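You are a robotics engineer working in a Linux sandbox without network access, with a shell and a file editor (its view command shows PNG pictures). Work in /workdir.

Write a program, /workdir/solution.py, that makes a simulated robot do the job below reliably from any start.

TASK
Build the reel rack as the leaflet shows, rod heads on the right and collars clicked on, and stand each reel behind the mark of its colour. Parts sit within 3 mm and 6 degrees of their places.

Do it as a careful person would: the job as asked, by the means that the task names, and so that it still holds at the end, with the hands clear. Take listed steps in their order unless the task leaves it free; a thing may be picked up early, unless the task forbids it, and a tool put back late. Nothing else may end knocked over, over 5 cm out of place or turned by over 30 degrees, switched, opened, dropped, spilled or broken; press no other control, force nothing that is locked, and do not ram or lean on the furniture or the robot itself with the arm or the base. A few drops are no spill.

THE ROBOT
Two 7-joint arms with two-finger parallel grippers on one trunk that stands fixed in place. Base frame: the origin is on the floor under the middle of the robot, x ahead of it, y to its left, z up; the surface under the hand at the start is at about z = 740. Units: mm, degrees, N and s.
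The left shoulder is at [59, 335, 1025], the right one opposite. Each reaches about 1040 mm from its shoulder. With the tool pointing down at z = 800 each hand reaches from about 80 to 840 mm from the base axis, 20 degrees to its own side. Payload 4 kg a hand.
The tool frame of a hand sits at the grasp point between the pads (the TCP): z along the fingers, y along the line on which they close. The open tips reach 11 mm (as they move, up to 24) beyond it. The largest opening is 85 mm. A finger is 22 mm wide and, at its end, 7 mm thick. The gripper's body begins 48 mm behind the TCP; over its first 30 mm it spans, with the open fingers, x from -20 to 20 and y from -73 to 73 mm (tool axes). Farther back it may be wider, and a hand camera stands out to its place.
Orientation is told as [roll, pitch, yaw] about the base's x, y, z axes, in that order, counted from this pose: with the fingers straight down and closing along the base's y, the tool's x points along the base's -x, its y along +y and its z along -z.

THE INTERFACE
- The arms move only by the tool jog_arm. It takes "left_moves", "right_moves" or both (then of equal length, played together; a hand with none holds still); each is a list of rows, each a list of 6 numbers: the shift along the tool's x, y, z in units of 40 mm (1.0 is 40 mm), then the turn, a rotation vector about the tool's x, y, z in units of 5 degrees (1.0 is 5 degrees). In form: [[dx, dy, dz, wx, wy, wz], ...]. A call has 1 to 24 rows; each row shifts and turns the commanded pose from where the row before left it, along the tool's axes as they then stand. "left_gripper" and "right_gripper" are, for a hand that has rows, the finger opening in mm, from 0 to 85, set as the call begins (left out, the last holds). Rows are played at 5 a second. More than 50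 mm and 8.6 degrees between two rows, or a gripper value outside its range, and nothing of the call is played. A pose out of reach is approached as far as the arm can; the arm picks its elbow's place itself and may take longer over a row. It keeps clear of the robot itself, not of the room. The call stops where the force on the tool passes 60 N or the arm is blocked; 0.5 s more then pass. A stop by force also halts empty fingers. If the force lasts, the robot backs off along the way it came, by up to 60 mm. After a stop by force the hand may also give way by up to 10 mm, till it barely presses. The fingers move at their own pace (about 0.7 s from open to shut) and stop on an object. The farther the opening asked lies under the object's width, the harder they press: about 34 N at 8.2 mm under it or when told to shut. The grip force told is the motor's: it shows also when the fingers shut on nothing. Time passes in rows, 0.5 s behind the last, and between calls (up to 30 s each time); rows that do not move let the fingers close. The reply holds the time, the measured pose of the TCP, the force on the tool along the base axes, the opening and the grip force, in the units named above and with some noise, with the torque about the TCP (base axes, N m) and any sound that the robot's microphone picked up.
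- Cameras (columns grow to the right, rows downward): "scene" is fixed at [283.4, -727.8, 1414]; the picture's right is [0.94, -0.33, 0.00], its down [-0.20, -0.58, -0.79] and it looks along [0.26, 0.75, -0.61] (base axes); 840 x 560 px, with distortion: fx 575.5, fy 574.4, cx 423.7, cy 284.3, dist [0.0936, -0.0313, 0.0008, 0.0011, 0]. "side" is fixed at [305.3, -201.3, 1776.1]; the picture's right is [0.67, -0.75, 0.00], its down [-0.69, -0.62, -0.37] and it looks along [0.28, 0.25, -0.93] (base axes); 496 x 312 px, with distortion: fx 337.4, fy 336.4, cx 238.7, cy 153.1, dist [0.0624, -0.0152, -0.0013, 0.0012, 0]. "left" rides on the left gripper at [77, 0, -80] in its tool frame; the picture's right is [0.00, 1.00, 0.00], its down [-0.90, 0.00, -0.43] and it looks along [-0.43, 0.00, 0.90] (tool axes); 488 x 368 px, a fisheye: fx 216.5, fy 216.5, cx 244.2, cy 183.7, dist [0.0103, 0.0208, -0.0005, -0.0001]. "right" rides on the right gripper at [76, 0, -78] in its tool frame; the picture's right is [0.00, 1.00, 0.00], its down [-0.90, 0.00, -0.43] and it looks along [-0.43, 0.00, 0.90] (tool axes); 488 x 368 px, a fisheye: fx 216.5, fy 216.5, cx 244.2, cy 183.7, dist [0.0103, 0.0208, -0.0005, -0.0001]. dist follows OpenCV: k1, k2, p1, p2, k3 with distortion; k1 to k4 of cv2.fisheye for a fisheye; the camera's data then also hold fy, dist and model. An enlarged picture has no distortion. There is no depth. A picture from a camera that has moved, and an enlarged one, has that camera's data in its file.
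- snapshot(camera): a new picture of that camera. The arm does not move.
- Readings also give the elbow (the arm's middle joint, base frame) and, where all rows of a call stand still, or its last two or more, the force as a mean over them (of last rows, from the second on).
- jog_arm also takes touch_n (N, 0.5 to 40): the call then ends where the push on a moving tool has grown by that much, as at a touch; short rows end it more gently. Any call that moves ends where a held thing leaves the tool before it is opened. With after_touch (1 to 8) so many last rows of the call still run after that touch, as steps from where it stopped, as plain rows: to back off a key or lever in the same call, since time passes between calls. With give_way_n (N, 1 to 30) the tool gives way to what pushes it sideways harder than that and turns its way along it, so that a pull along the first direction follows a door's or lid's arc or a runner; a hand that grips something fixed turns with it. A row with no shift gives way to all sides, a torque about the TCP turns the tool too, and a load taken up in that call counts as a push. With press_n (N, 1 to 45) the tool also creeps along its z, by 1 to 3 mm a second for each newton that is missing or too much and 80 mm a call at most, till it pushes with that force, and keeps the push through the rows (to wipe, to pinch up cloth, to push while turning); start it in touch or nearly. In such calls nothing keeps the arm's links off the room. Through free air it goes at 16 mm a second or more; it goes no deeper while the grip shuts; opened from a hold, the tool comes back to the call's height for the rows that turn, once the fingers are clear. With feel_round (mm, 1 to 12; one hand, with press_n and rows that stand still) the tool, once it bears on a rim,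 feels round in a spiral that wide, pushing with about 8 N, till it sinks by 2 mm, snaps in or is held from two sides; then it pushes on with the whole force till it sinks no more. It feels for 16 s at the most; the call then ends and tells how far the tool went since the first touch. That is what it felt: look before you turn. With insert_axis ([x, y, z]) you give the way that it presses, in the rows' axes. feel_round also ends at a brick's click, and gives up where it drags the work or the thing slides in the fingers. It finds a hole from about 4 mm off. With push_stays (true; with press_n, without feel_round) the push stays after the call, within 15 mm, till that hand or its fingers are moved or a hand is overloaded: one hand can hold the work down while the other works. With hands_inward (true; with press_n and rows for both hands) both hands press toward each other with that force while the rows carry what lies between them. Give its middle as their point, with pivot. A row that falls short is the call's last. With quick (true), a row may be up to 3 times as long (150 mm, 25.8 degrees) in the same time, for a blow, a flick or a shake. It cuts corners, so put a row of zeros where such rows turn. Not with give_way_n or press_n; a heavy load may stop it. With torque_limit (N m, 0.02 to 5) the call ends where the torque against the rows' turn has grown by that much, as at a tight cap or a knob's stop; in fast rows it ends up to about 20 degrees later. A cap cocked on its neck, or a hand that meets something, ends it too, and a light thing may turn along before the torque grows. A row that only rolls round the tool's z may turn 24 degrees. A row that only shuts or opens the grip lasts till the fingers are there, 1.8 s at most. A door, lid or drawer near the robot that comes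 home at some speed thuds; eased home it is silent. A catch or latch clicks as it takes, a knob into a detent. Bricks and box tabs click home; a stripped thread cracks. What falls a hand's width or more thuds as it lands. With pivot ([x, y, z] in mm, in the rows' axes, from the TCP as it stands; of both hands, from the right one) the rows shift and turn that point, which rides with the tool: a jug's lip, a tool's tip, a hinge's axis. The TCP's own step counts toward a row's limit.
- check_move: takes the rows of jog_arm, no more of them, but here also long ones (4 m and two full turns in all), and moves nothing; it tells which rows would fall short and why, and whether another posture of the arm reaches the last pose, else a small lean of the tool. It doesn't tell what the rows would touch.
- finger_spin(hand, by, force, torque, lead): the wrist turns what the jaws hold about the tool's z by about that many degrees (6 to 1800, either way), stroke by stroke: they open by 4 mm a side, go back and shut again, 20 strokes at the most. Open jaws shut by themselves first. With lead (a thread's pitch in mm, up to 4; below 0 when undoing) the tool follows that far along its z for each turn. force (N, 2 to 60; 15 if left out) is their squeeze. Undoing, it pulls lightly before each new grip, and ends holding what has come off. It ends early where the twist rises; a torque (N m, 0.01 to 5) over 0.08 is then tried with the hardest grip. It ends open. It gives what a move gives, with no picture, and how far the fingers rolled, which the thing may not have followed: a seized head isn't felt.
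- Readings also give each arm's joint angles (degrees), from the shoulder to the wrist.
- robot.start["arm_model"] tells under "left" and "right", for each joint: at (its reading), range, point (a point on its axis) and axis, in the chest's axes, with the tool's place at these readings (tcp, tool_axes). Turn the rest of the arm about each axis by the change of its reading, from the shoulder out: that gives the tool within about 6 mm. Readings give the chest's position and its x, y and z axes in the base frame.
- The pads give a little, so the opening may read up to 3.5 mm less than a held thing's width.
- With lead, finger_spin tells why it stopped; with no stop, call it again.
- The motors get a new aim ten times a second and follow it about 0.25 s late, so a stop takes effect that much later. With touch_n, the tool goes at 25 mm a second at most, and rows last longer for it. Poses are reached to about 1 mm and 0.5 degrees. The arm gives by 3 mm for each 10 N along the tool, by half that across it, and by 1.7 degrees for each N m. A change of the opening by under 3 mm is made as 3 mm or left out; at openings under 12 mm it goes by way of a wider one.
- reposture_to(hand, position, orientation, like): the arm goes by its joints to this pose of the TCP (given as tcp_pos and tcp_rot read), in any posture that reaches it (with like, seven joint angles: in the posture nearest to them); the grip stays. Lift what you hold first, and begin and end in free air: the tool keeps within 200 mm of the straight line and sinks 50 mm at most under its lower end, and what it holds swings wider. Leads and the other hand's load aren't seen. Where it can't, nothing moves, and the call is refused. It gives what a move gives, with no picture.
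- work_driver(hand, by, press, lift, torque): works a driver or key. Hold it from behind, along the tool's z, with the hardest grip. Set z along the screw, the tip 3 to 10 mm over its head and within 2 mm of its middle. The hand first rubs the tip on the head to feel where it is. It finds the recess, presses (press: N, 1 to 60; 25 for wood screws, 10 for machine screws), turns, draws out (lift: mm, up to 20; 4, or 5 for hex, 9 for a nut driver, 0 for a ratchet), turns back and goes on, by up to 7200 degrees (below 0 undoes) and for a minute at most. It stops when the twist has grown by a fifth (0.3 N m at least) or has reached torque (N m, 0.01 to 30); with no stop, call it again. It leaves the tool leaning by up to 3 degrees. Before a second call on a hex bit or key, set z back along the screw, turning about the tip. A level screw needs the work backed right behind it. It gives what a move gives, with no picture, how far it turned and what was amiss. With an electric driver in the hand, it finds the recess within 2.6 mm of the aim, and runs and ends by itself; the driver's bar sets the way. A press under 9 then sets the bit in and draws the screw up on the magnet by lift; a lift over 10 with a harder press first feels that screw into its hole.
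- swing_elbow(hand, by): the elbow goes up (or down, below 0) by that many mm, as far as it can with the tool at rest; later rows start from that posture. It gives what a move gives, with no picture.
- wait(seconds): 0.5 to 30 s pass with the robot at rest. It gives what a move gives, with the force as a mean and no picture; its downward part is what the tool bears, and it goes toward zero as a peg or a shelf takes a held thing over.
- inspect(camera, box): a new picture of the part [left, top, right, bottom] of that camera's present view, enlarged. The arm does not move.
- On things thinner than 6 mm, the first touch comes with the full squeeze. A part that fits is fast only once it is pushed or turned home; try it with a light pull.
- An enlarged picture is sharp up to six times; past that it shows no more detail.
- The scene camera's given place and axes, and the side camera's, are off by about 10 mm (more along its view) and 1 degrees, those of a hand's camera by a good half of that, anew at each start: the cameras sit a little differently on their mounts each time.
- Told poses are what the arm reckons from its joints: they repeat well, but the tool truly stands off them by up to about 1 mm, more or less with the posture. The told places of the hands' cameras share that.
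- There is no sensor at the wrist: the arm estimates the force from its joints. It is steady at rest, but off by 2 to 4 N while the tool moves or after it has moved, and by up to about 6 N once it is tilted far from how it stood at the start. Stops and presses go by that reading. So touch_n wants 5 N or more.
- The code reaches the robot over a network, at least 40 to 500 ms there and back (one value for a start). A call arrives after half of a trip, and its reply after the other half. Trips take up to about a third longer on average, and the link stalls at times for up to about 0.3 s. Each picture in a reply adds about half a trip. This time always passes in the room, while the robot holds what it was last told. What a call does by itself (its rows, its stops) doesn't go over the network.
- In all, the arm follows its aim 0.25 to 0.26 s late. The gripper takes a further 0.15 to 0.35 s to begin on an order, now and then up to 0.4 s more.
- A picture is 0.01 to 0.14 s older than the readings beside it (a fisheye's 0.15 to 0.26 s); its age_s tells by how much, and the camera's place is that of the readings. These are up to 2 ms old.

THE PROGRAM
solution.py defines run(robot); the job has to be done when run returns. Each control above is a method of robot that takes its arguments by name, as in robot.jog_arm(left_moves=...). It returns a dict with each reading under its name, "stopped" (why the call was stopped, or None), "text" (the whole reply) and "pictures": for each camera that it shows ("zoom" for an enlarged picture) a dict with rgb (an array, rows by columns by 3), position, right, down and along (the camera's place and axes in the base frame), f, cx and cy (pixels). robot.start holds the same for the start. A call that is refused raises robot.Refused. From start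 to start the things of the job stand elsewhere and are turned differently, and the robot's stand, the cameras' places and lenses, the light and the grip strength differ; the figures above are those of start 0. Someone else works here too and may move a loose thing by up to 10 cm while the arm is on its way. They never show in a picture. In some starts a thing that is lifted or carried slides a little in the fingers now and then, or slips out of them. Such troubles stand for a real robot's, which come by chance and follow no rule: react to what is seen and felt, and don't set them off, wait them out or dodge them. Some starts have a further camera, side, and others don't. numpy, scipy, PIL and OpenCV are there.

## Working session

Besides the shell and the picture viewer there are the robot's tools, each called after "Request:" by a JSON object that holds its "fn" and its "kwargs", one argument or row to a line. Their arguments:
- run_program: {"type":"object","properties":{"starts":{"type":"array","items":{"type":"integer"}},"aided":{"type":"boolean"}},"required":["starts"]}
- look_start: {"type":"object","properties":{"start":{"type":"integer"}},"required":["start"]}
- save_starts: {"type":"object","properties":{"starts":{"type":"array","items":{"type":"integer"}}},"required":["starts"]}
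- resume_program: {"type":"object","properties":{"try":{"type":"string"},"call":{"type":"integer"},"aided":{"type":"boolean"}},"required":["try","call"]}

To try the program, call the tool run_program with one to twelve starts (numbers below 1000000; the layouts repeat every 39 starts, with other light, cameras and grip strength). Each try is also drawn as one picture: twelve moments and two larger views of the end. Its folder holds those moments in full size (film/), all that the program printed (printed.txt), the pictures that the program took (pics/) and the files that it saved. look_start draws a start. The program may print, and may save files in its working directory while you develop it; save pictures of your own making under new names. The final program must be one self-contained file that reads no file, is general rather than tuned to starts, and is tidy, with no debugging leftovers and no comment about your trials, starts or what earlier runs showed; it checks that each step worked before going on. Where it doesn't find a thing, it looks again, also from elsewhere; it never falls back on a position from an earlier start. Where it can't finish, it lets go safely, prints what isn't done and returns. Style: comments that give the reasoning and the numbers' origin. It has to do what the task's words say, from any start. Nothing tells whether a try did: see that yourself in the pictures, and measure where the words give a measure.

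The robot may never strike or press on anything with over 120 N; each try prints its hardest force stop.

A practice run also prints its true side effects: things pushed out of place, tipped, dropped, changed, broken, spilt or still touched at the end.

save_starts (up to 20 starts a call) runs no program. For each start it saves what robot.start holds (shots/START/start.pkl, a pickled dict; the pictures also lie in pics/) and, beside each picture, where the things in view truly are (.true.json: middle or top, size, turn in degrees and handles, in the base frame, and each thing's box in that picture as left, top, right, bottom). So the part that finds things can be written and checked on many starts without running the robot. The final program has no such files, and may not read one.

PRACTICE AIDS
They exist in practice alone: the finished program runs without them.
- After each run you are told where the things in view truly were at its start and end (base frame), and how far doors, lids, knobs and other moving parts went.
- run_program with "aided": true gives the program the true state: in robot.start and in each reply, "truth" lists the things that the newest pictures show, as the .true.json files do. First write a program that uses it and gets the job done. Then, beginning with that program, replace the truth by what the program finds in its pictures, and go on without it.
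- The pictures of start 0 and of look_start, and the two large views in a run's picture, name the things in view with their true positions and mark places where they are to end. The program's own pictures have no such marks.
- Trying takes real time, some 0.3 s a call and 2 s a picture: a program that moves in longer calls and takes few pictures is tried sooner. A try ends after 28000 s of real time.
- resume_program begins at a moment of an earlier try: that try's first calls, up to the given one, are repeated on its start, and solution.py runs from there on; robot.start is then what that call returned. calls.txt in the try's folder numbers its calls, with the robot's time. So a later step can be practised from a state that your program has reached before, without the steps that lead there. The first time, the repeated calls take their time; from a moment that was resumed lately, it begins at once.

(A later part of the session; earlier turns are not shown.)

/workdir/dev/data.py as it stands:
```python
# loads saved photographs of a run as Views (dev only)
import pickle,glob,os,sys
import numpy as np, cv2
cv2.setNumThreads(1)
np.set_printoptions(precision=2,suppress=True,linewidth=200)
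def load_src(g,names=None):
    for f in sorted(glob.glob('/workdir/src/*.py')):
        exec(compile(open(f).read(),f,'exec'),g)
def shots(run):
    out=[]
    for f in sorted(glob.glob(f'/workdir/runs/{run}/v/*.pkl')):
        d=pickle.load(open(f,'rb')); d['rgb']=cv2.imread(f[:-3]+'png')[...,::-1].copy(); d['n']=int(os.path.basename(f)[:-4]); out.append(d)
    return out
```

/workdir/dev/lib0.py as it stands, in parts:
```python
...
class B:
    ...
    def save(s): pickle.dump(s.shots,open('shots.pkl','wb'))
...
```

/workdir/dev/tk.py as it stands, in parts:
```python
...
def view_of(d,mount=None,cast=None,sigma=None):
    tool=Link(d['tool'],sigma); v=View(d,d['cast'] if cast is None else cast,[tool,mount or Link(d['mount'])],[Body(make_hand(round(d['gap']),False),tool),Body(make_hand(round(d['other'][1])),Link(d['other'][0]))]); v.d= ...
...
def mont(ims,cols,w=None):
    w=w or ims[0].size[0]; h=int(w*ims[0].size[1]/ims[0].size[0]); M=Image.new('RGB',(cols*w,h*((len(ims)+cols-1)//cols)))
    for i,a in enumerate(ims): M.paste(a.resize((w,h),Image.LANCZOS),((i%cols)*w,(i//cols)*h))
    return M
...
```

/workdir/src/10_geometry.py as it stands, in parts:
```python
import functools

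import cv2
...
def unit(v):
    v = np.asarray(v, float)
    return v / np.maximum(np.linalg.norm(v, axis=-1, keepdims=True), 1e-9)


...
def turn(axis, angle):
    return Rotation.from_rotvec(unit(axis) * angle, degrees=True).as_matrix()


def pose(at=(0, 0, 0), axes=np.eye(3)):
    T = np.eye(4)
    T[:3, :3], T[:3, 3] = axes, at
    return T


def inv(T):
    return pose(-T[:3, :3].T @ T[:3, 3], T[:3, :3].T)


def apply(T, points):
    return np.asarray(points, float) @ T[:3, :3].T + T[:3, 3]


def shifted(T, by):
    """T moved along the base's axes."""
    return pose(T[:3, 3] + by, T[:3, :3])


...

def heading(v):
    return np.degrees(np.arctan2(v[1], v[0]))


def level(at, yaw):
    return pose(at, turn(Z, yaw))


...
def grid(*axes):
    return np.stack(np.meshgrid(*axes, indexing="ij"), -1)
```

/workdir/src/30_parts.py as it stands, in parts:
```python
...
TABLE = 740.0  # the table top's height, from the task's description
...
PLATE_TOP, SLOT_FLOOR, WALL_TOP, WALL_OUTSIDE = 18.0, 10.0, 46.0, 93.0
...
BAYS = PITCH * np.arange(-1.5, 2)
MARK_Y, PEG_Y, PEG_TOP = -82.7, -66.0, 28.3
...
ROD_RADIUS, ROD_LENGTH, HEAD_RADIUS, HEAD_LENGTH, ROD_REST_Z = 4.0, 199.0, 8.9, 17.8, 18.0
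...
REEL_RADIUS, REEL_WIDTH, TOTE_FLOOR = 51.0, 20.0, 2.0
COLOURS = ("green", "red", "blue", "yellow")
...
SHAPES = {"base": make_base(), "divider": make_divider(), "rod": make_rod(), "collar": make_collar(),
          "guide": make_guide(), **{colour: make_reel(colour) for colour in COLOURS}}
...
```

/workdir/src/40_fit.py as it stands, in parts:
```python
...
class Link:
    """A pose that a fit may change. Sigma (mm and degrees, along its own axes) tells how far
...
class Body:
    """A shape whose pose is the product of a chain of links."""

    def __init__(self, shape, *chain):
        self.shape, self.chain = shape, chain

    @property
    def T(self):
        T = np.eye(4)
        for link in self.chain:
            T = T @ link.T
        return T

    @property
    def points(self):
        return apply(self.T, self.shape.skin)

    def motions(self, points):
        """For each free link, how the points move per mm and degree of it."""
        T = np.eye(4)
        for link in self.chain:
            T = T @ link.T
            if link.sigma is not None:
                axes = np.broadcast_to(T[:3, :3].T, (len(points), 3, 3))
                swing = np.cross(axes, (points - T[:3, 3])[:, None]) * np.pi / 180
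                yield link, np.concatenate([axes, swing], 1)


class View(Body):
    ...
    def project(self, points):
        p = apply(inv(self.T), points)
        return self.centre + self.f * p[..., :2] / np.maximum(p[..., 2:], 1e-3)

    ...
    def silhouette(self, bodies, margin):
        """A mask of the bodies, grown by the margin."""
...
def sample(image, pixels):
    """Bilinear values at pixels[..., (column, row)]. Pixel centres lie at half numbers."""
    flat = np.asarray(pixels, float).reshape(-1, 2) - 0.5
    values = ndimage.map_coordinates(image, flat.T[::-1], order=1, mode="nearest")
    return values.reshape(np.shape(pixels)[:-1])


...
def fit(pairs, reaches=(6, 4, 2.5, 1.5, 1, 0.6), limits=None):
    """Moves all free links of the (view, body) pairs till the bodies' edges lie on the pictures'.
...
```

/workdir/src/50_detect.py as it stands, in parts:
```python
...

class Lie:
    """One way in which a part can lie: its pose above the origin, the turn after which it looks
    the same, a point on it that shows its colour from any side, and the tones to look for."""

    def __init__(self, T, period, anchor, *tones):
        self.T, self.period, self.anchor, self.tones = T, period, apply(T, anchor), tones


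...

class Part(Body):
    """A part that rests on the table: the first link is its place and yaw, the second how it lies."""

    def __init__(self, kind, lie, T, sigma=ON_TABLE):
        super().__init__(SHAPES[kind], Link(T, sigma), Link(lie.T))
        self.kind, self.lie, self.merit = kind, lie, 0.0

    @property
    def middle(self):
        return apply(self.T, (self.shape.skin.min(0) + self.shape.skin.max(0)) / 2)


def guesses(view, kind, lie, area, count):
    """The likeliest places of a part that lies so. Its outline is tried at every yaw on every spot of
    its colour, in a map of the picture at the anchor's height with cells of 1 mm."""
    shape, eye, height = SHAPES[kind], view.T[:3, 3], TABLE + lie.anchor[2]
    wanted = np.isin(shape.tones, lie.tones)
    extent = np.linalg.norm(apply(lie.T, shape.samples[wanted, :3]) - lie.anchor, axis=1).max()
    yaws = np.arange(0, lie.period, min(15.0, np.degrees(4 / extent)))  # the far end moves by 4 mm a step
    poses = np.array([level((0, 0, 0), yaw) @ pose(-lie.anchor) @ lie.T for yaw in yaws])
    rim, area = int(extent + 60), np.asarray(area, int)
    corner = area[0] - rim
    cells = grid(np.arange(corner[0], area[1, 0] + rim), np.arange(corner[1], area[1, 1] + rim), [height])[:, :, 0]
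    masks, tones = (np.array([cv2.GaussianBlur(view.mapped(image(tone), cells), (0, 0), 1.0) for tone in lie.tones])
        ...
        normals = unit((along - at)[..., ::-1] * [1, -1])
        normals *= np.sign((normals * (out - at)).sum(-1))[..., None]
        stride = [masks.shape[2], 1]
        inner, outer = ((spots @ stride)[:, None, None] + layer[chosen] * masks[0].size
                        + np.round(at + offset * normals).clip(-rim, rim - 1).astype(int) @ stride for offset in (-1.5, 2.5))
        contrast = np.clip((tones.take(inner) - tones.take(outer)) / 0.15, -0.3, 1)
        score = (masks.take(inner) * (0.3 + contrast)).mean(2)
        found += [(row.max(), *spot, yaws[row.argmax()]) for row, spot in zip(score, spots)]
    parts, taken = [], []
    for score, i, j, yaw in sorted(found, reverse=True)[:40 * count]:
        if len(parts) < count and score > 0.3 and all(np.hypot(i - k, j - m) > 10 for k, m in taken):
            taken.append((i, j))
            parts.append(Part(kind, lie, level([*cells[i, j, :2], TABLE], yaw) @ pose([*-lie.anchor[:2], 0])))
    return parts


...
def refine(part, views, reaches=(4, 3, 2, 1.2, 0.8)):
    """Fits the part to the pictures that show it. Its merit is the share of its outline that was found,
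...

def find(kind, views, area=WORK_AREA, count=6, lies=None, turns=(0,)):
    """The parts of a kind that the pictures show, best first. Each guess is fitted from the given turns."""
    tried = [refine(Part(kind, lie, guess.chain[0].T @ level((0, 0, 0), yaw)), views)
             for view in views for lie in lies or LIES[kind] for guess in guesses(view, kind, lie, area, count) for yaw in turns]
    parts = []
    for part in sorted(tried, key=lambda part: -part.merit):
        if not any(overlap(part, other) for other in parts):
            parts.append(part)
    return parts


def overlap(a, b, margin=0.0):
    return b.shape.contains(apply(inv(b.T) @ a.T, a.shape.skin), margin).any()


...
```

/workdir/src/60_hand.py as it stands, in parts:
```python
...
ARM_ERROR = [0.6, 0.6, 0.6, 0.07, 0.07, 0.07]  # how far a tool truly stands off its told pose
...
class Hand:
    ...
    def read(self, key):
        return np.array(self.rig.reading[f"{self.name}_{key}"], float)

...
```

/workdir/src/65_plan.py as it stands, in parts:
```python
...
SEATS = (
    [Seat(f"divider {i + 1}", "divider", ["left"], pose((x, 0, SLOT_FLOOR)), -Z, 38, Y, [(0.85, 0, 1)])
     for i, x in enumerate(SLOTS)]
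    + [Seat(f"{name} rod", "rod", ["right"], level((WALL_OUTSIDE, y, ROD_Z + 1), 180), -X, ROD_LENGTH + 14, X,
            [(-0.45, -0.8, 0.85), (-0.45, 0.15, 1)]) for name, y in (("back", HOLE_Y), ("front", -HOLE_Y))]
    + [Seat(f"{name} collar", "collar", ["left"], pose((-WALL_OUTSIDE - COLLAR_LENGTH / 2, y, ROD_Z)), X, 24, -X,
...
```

View /workdir/tmp/m.png

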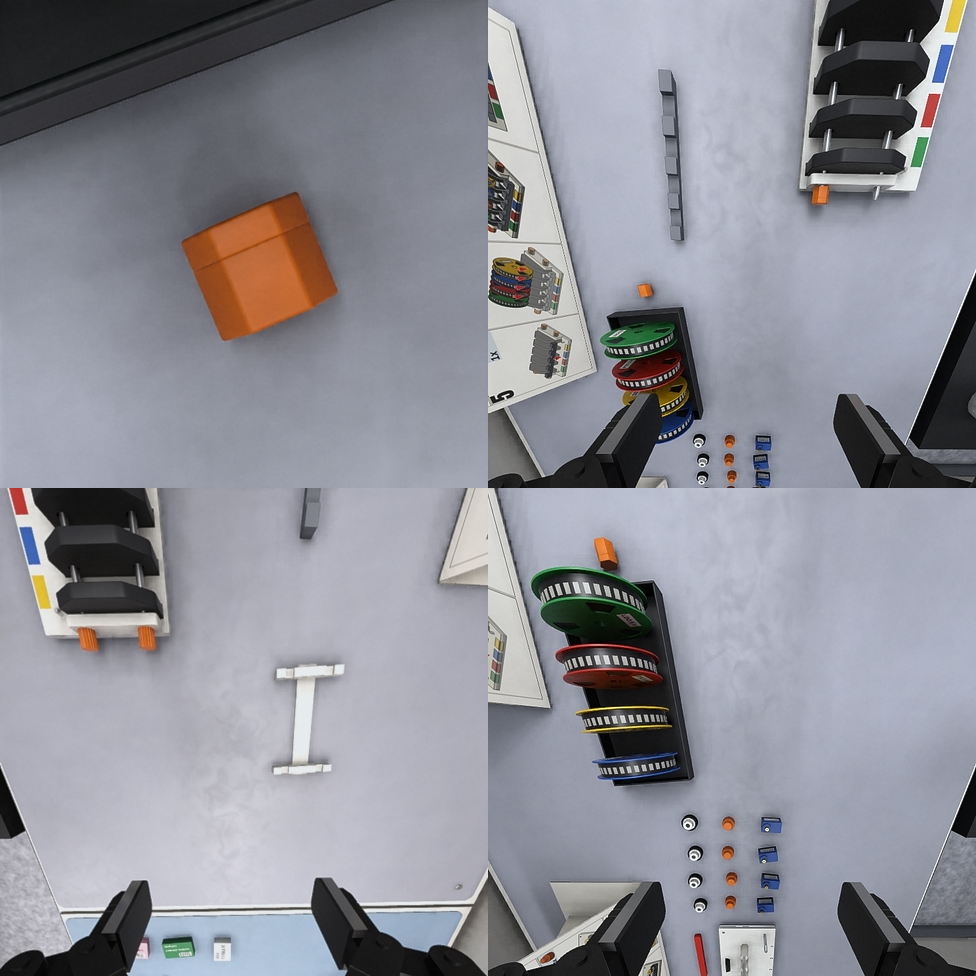

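```bash
cd /workdir; cp -r src src_v1; python3 - <<'E'
import re
p='src/10_geometry.py'; s=open(p).read()
s=s.replace("import functools\n","import collections\nimport functools\nimport itertools\n")
s=s.replace('''def shifted(T, by):''','''def swept(poses, points):
    """The points at each of a stack of poses."""
    poses = np.asarray(poses)
    return points @ poses[:, :3, :3].transpose(0, 2, 1) + poses[:, None, :3, 3]


def shifted(T, by):''')
s=s.replace('''def heading(v):''','''def angle_between(a, b):
    return np.degrees(np.arccos(np.clip(unit(a) @ unit(b), -1, 1)))


def heading(v):''')
open(p,'w').write(s)

p='src/50_detect.py'; s=open(p).read()
a=s.index('class Lie:'); b=s.index('class Part(Body):')
s=s[:a]+'''# For each kind: a point that shows its colour from any side, and the tones to look for.
LOOKS = {"base": ((BAYS[0], MARK_Y, PLATE_TOP), COLOURS), "divider": ((0, 0, 31), ("dark",)),
         "rod": ((-10, 0, 0), ("orange", "steel")), "collar": ((0, 0, 0), ("orange",)), "guide": ((0, 0, 10), ("grey",)),
         **{colour: ((9.2, 0, 50), (colour,)) for colour in COLOURS}}


class Lie:
    """One way in which a part can lie: turned so, with its lowest point so high above the table. It looks the
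    same after a yaw of 'period', and has to be turned over 'steps' times before it can go into the rack."""

    def __init__(self, kind, axes=np.eye(3), height=0.0, period=360, steps=0):
        self.kind, self.period, self.steps = kind, period, steps
        self.T = pose(Z * (height - (SHAPES[kind].skin @ axes[2]).min()), axes)
        self.anchor, self.tones = apply(self.T, LOOKS[kind][0]), LOOKS[kind][1]

    def propped(self):
        """The ways in which it can lie much like this on or against something."""
        tilts = [np.eye(3)] + [turn(turn(Z, yaw) @ X, 22) for yaw in range(0, 360, 60)]
        return [Lie(self.kind, tilt @ self.T[:3, :3], height, 360, self.steps) for tilt in tilts for height in (0, 18)]


# How parts lie on the bare table, in the order of their steps.
LIES = {
    "base": [Lie("base", height=3)],
    "divider": [Lie("divider", period=180), Lie("divider", turn(X, 90), steps=1), Lie("divider", turn(Y, 90), steps=2)],
    "rod": [Lie("rod", turn(Y, 1.45))],  # on its head and its tip
    "collar": [Lie("collar", period=180), Lie("collar", turn(Y, 90), period=60, steps=1)],
    "guide": [Lie("guide", period=180), Lie("guide", turn(X, 90), steps=1)],
    **{colour: [Lie(colour), Lie(colour, turn(Y, -90), steps=1)] for colour in COLOURS}}

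# How they are laid out at first: the rods on a rest, and the reels in a tote.
AS_DELIVERED = {**{kind: lies[0] for kind, lies in LIES.items()}, "rod": Lie("rod", height=ROD_REST_Z - HEAD_RADIUS),
                **{colour: Lie(colour, height=TOTE_FLOOR) for colour in COLOURS}}

ON_TABLE = [10, 10, 0.4, 0.1, 0.1, 8]  # the freedom of a part whose lie is known
FALLEN = [10, 10, 10, 10, 10, 10]
WORK_AREA = np.array([[270, -620], [900, 620]])  # the table within the arms' reach


'''+s[b:]
s=s.replace('''    def __init__(self, kind, lie, T, sigma=ON_TABLE):
        super().__init__(SHAPES[kind], Link(T, sigma), Link(lie.T))
        self.kind, self.lie, self.merit = kind, lie, 0.0

    @property
    def middle(self):
        return apply(self.T, (self.shape.skin.min(0) + self.shape.skin.max(0)) / 2)
''','''    def __init__(self, lie, T, sigma=ON_TABLE):
        super().__init__(SHAPES[lie.kind], Link(T, sigma), Link(lie.T))
        self.kind, self.lie, self.merit = lie.kind, lie, 0.0

    def rest_at(self, T):
        self.chain[0].first = self.chain[0].T = level((*T[:2, 3], TABLE), heading(T[:3, 0]))

    def as_it_lies(self):
        """The same part, with its tilt and height made its lie."""
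        lie = Lie(self.kind, self.T[:3, :3], self.points[:, 2].min() - TABLE, 360, self.lie.steps)
        part = Part(lie, self.T @ inv(lie.T))
        part.merit = self.merit
        return part
''')
s=s.replace('def guesses(view, kind, lie, area, count):','def guesses(view, lie, area, count):')
s=s.replace('shape, eye, height = SHAPES[kind], view','shape, eye, height = SHAPES[lie.kind], view')
s=s.replace('''    parts, taken = [], []
    for score, i, j, yaw in sorted(found, reverse=True)[:40 * count]:
        if len(parts) < count and score''','''    places, taken = [], []
    for score, i, j, yaw in sorted(found, reverse=True)[:40 * count]:
        if len(places) < count and score''')
s=s.replace('''            parts.append(Part(kind, lie, level([*cells[i, j, :2], TABLE], yaw) @ pose([*-lie.anchor[:2], 0])))
    return parts''','''            places.append(level([*cells[i, j, :2], TABLE], yaw) @ pose([*-lie.anchor[:2], 0]))
    return places''')
a=s.index('def find('); b=s.index('def overlap')
s=s[:a]+'''def find(lies, views, area, count, turns=(0,)):
    """The parts that the pictures show in these lies, best first. Each guess is fitted from the given turns."""
    return distinct(refine(Part(lie, T @ level((0, 0, 0), yaw)), views)
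                    for view in views for lie in lies for T in guesses(view, lie, area, count) for yaw in turns)


def find_fallen(kind, views, area):
    """The parts of a kind that close pictures from two sides show, however they lie, best first."""
    tried = [refine(Part(lie, T, FALLEN), [view], (8, 5, 3, 1.5))
             for view in views for stable in LIES[kind] for lie in stable.propped() for T in guesses(view, lie, area, 2)]
    likely = sorted(tried, key=lambda part: -part.merit)[:20]
    return distinct(refine(part, views, (9, 6, 4, 2.5, 1.5, 0.8)).as_it_lies() for part in likely)


def distinct(parts):
    """The parts that don't stand in the place of a better one, best first."""
    kept = []
    for part in sorted(parts, key=lambda part: -part.merit):
        if not any(overlap(part, other) for other in kept):
            kept.append(part)
    return kept


'''+s[b:]
s+='''

def locate_shaft(views, T):
    """The pose of a rod that is held near T, and how clearly the worse picture shows it. Steel has a faint outline,
    but a strong gleam where it mirrors the ceiling. In the pads the rod can sink or tip, and hardly swerve."""
    stations, up = np.linspace(90, ROD_LENGTH - 10, 24), unit(Z - T[2, 0] * T[:3, 0])
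    along, side = T[:3, 0], np.cross(up, T[:3, 0])
    best = np.zeros(3)  # the tip's shift to the side, and the head's and the tip's upward
    for spans, counts in (((3.5, 10, 30), (11, 9, 87)), ((0.7, 2.5, 0.7), (9, 9, 9))):
        trials = best + grid(*(np.linspace(-span, span, n) for span, n in zip(spans, counts))).reshape(-1, 3)
        swerve, head, tip = trials.T[..., None, None]
        share = stations[:, None] / ROD_LENGTH
        axes = T[:3, 3] + ROD_LENGTH * share * along + swerve * share * side + (head + (tip - head) * share) * up
        scores = []
        for view in views:
            across = unit(np.cross(along, view.T[:3, 3] - T[:3, 3]))
            gleam = ROD_RADIUS * unit(np.cross(across, along) + up) @ across
            comb = {gleam: 1, gleam - 2: -0.5, gleam + 2: -0.5, -4.6: 1, -3.4: -1, 3.4: -1, 4.6: 1}
            light = np.where(view.silhouette(view.screens, 1.0), 1.0, view.tone("light"))
            scores.append(sum(weight * sample(light, view.project(axes + offset * across)).mean(1)
                              for offset, weight in comb.items()))
        winner = np.sum(scores, 0).argmax()
        best = trials[winner]
    swerve, head, tip = best
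    swing = Rotation.align_vectors(ROD_LENGTH * along + swerve * side + (tip - head) * up, along)[0]
    return pose(T[:3, 3] + head * up, swing.as_matrix() @ T[:3, :3]), min(score[winner] for score in scores)
'''
open(p,'w').write(s)
p='src/40_fit.py'; s=open(p).read()
s=s.replace('''    def motions(self, points):''','''    @property
    def middle(self):
        return apply(self.T, (self.shape.skin.min(0) + self.shape.skin.max(0)) / 2)

    def motions(self, points):''')
open(p,'w').write(s)
E
cat > dev/test_rod.py <<'E'
exec(open('/workdir/dev/tk.py').read())
import time
strips=[]
for run in sorted(os.listdir('/workdir/runs')):
    if run<'012': continue
    ds=[]
    for f in sorted(glob.glob(f'/workdir/runs/{run}/v/*.pkl')):
        d=pickle.load(open(f,'rb'))
        if d.get('load') and d['load'][0]=='rod' and 'watch' in d['tag'] :
            d['rgb']=cv2.imread(f[:-3]+'png')[...,::-1].copy(); d['n']=f[-7:-4]; ds.append(d)
    for a,b in zip(ds[::2],ds[1::2]):
        vs=[view_of(d,sigma=2*np.array(ARM_ERROR)) for d in (a,b)]; T=a['load'][2]
        rack=Part(LIES['base'][0],a['rack'])
        for v in vs: v.screens+=[rack]+[Body(SHAPES[s.kind],rack.chain[0],Link(s.T)) for s in SEATS if s.name in a['fitted']]
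        ag=fit([(v,rack) for v in vs],(4,2.5,1.5,1,.6))
        t=time.time(); R,sc=locate_shaft(vs,T)
        tip=lambda T: apply(inv(rack.T),apply(T,[(0,0,0),(199,0,0)]))
        print(run,a['n'],np.round(ag,2),'score %.2f'%sc,'prior',tip(T)[:,1:].ravel(),'seen',tip(R)[:,1:].ravel(),'%.1fs'%(time.time()-t))
        for v,d in zip(vs,(a,b)):
            ac=unit(np.cross(R[:3,0],apply(R,(199,0,0))-v.T[:3,3])); P=apply(R,np.outer(np.arange(70,210,.5),X))[:,None]+np.arange(-12,12.01,.2)[None,:,None]*ac
            s=np.stack([sample(v.rgb[...,c],v.project(P)) for c in range(3)],-1); s[::8,[40,80]]=(2,0,0)
            strips.append(Image.fromarray((255*np.clip(s/1.5,0,1)).astype('u1')))
mont(strips[:36],12).save('/workdir/tmp/m.png')
E
python3 dev/test_rod.py
```

```text
012_start5 189 [0.92 0.99] score 0.76 prior [-34.22  33.76 -34.36  33.39] seen [-34.22  32.51 -35.24  33.56] 0.2s
013_start2 163 [1. 1.] score 0.75 prior [33.95 33.19 34.91 32.81] seen [33.95 34.44 35.26 33.5 ] 0.2s
013_start2 190 [0.92 1.  ] score 0.91 prior [-35.92  33.85 -35.58  33.79] seen [-35.92  35.1  -33.83  33.44] 0.2s
013_start3 162 [1. 1.] score 0.50 prior [33.31 34.31 32.89 34.27] seen [33.31 36.18 35.34 33.39] 0.2s
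013_start3 189 [1. 1.] score 0.55 prior [-36.    34.18 -36.09  34.1 ] seen [-36.01  37.93 -34.34  34.28] 0.2s
013_start4 181 [1.   0.99] score 0.83 prior [34.37 33.62 34.53 33.89] seen [34.37 32.37 33.83 33.55] 0.2s
013_start4 208 [1. 1.] score 0.96 prior [-34.59  34.65 -34.5   34.64] seen [-34.59  34.65 -35.73  34.29] 0.2s
013_start5 173 [0.79 0.99] score 0.63 prior [33.89 34.05 33.5  33.33] seen [33.89 32.18 31.23 33.5 ] 0.2s
013_start5 200 [0.92 1.  ] score 0.66 prior [-33.93  32.73 -34.65  32.7 ] seen [-33.93  32.73 -36.22  32.87] 0.2s
013_start6 160 [1.   0.99] score 0.67 prior [33.53 34.65 34.21 34.25] seen [33.53 34.65 33.51 34.42] 0.2s
013_start6 172 [1. 1.] score 0.67 prior [35.58 33.98 34.96 33.  ] seen [35.58 29.6  34.09 33.87] 0.2s
013_start6 199 [1. 1.] score 0.88 prior [-34.86  34.26 -34.54  33.51] seen [-34.86  33.64 -34.71  33.16] 0.2s
013_start6 211 [1. 1.] score 0.95 prior [-32.47  33.81 -32.86  33.5 ] seen [-32.47  28.19 -31.64  32.28] 0.2s
013_start6 221 [1. 1.] score 0.92 prior [-33.68  34.28 -33.47  34.58] seen [-33.68  35.53 -33.47  33.18] 0.2s
013_start6 237 [0.51 0.51] score 0.91 prior [-26.71  34.41 -31.87  34.86] seen [-26.71  30.66 -33.27  32.59] 0.2s
013_start6 249 [0.52 0.47] score 0.85 prior [-33.72  33.51 -33.58  31.84] seen [-33.72  34.14 -33.58  31.14] 0.2s
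```

View /workdir/tmp/m.png

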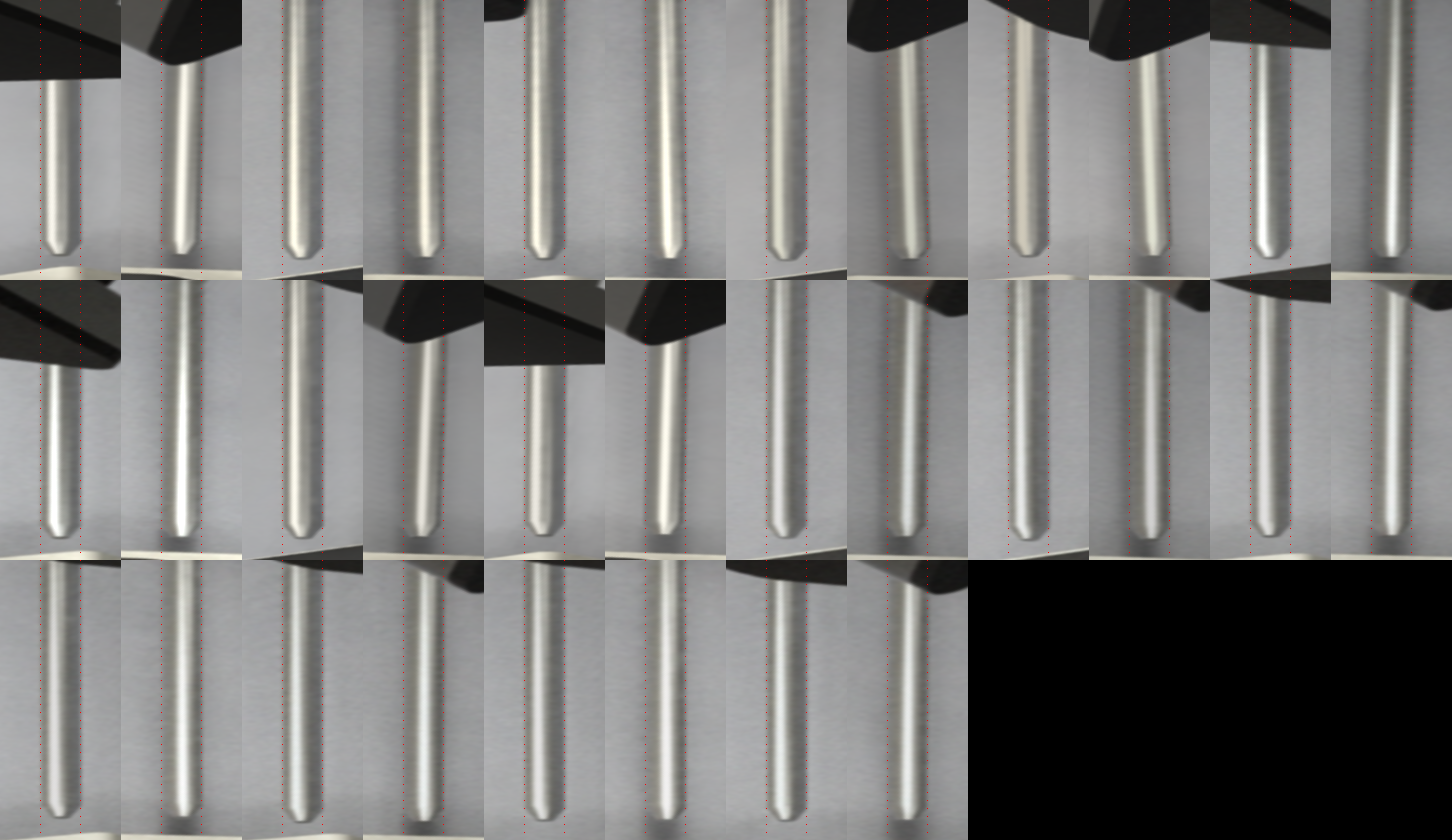

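```bash
cd /workdir; python3 - <<'E'
p='src/50_detect.py'; s=open(p).read()
a=s.index('def locate_shaft')
s=s[:a]+'''def locate_shaft(views, T):
    """The pose of a rod that is held near T, and how clearly the worse picture shows it. Steel has a faint outline,
    but a strong gleam where it mirrors the ceiling. In the pads the rod can sink or tip, and hardly swerve."""
    along, up = T[:3, 0], unit(Z - T[2, 0] * T[:3, 0])
    ways, shares = np.array([np.cross(up, along), up]), np.linspace(0.3, 0.95, 26)[:, None]
    lights = [np.where(view.silhouette(view.screens, 0.0), 1.0, view.tone("light")) for view in views]
    best = np.zeros(4)  # the head's and the tip's shift, each to the side and upward
    for spans, counts in (((0, 10, 5, 30), (1, 7, 15, 87)), ((3, 4, 1.4, 1.4), (7, 9, 9, 9)), ((1, 1, 0.4, 0.4), (5, 5, 7, 7))):
        trials = best + grid(*(np.linspace(-span, span, n) for span, n in zip(spans, counts))).reshape(-1, 4)
        head, tip = T[:3, 3] + trials[:, :2] @ ways, T[:3, 3] + ROD_LENGTH * along + trials[:, 2:] @ ways
        axes, scores = head[:, None] + shares * (tip - head)[:, None], []
        for view, light in zip(views, lights):
            across = unit(np.cross(along, view.T[:3, 3] - T[:3, 3]))
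            gleam = ROD_RADIUS * unit(np.cross(across, along) + up) @ across
            comb = ((gleam, 1), (gleam - 2, -0.5), (gleam + 2, -0.5), (-4.6, 1), (-3.4, -1), (3.4, -1), (4.6, 1))
            scores.append(sum(weight * sample(light, view.project(axes + offset * across)).mean(1) for offset, weight in comb))
        winner = np.argmax(sum(scores) - 0.001 * (trials[:, :2] ** 2).sum(1))  # in doubt, the head has stayed
        best = trials[winner]
    swing = Rotation.align_vectors(tip[winner] - head[winner], along)[0].as_matrix()
    return pose(head[winner], swing @ T[:3, :3]), min(score[winner] for score in scores)
'''
open(p,'w').write(s)
E
python3 dev/test_rod.py
```

```text
012_start5 189 [0.92 0.99] score 0.56 prior [-34.22  33.76 -34.36  33.39] seen [-35.72  32.43 -34.86  33.65] 0.3s
013_start2 163 [1. 1.] score 0.65 prior [33.95 33.19 34.91 32.81] seen [33.95 34.19 35.26 33.72] 0.3s
013_start2 190 [0.92 1.  ] score 0.83 prior [-35.92  33.85 -35.58  33.79] seen [-34.92  33.85 -34.14  33.79] 0.4s
013_start3 162 [1. 1.] score 0.43 prior [33.31 34.31 32.89 34.27] seen [35.31 34.14 34.68 34.14] 0.3s
013_start3 189 [1. 1.] score 0.50 prior [-36.    34.18 -36.09  34.1 ] seen [-33.5   34.51 -35.01  35.24] 0.4s
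013_start4 181 [1.   0.99] score 0.78 prior [34.37 33.62 34.53 33.89] seen [33.37 33.12 34.03 33.46] 0.3s
013_start4 208 [1. 1.] score 0.79 prior [-34.59  34.65 -34.5   34.64] seen [-35.09  35.15 -35.5   34.07] 0.3s
013_start5 173 [0.79 0.99] score 0.57 prior [33.89 34.05 33.5  33.33] seen [31.89 33.72 31.84 32.97] 0.3s
013_start5 200 [0.92 1.  ] score 0.54 prior [-33.93  32.73 -34.65  32.7 ] seen [-35.43  33.23 -35.73  32.7 ] 0.3s
013_start6 160 [1.   0.99] score 0.55 prior [33.53 34.65 34.21 34.25] seen [32.53 35.15 33.85 34.16] 0.3s
013_start6 172 [1. 1.] score 0.53 prior [35.58 33.98 34.96 33.  ] seen [36.08 29.65 33.98 33.69] 0.3s
013_start6 199 [1. 1.] score 0.70 prior [-34.86  34.26 -34.54  33.51] seen [-34.86  33.76 -34.67  33.08] 0.3s
013_start6 211 [1. 1.] score 0.86 prior [-32.47  33.81 -32.86  33.5 ] seen [-32.47  28.64 -31.65  32.06] 0.3s
013_start6 221 [1. 1.] score 0.73 prior [-33.68  34.28 -33.47  34.58] seen [-33.68  35.78 -33.47  33.18] 0.3s
013_start6 237 [0.51 0.51] score 0.82 prior [-26.71  34.41 -31.87  34.86] seen [-26.71  31.08 -33.16  32.41] 0.3s
013_start6 249 [0.52 0.47] score 0.69 prior [-33.72  33.51 -33.58  31.84] seen [-34.22  34.51 -33.31  30.74] 0.3s
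```

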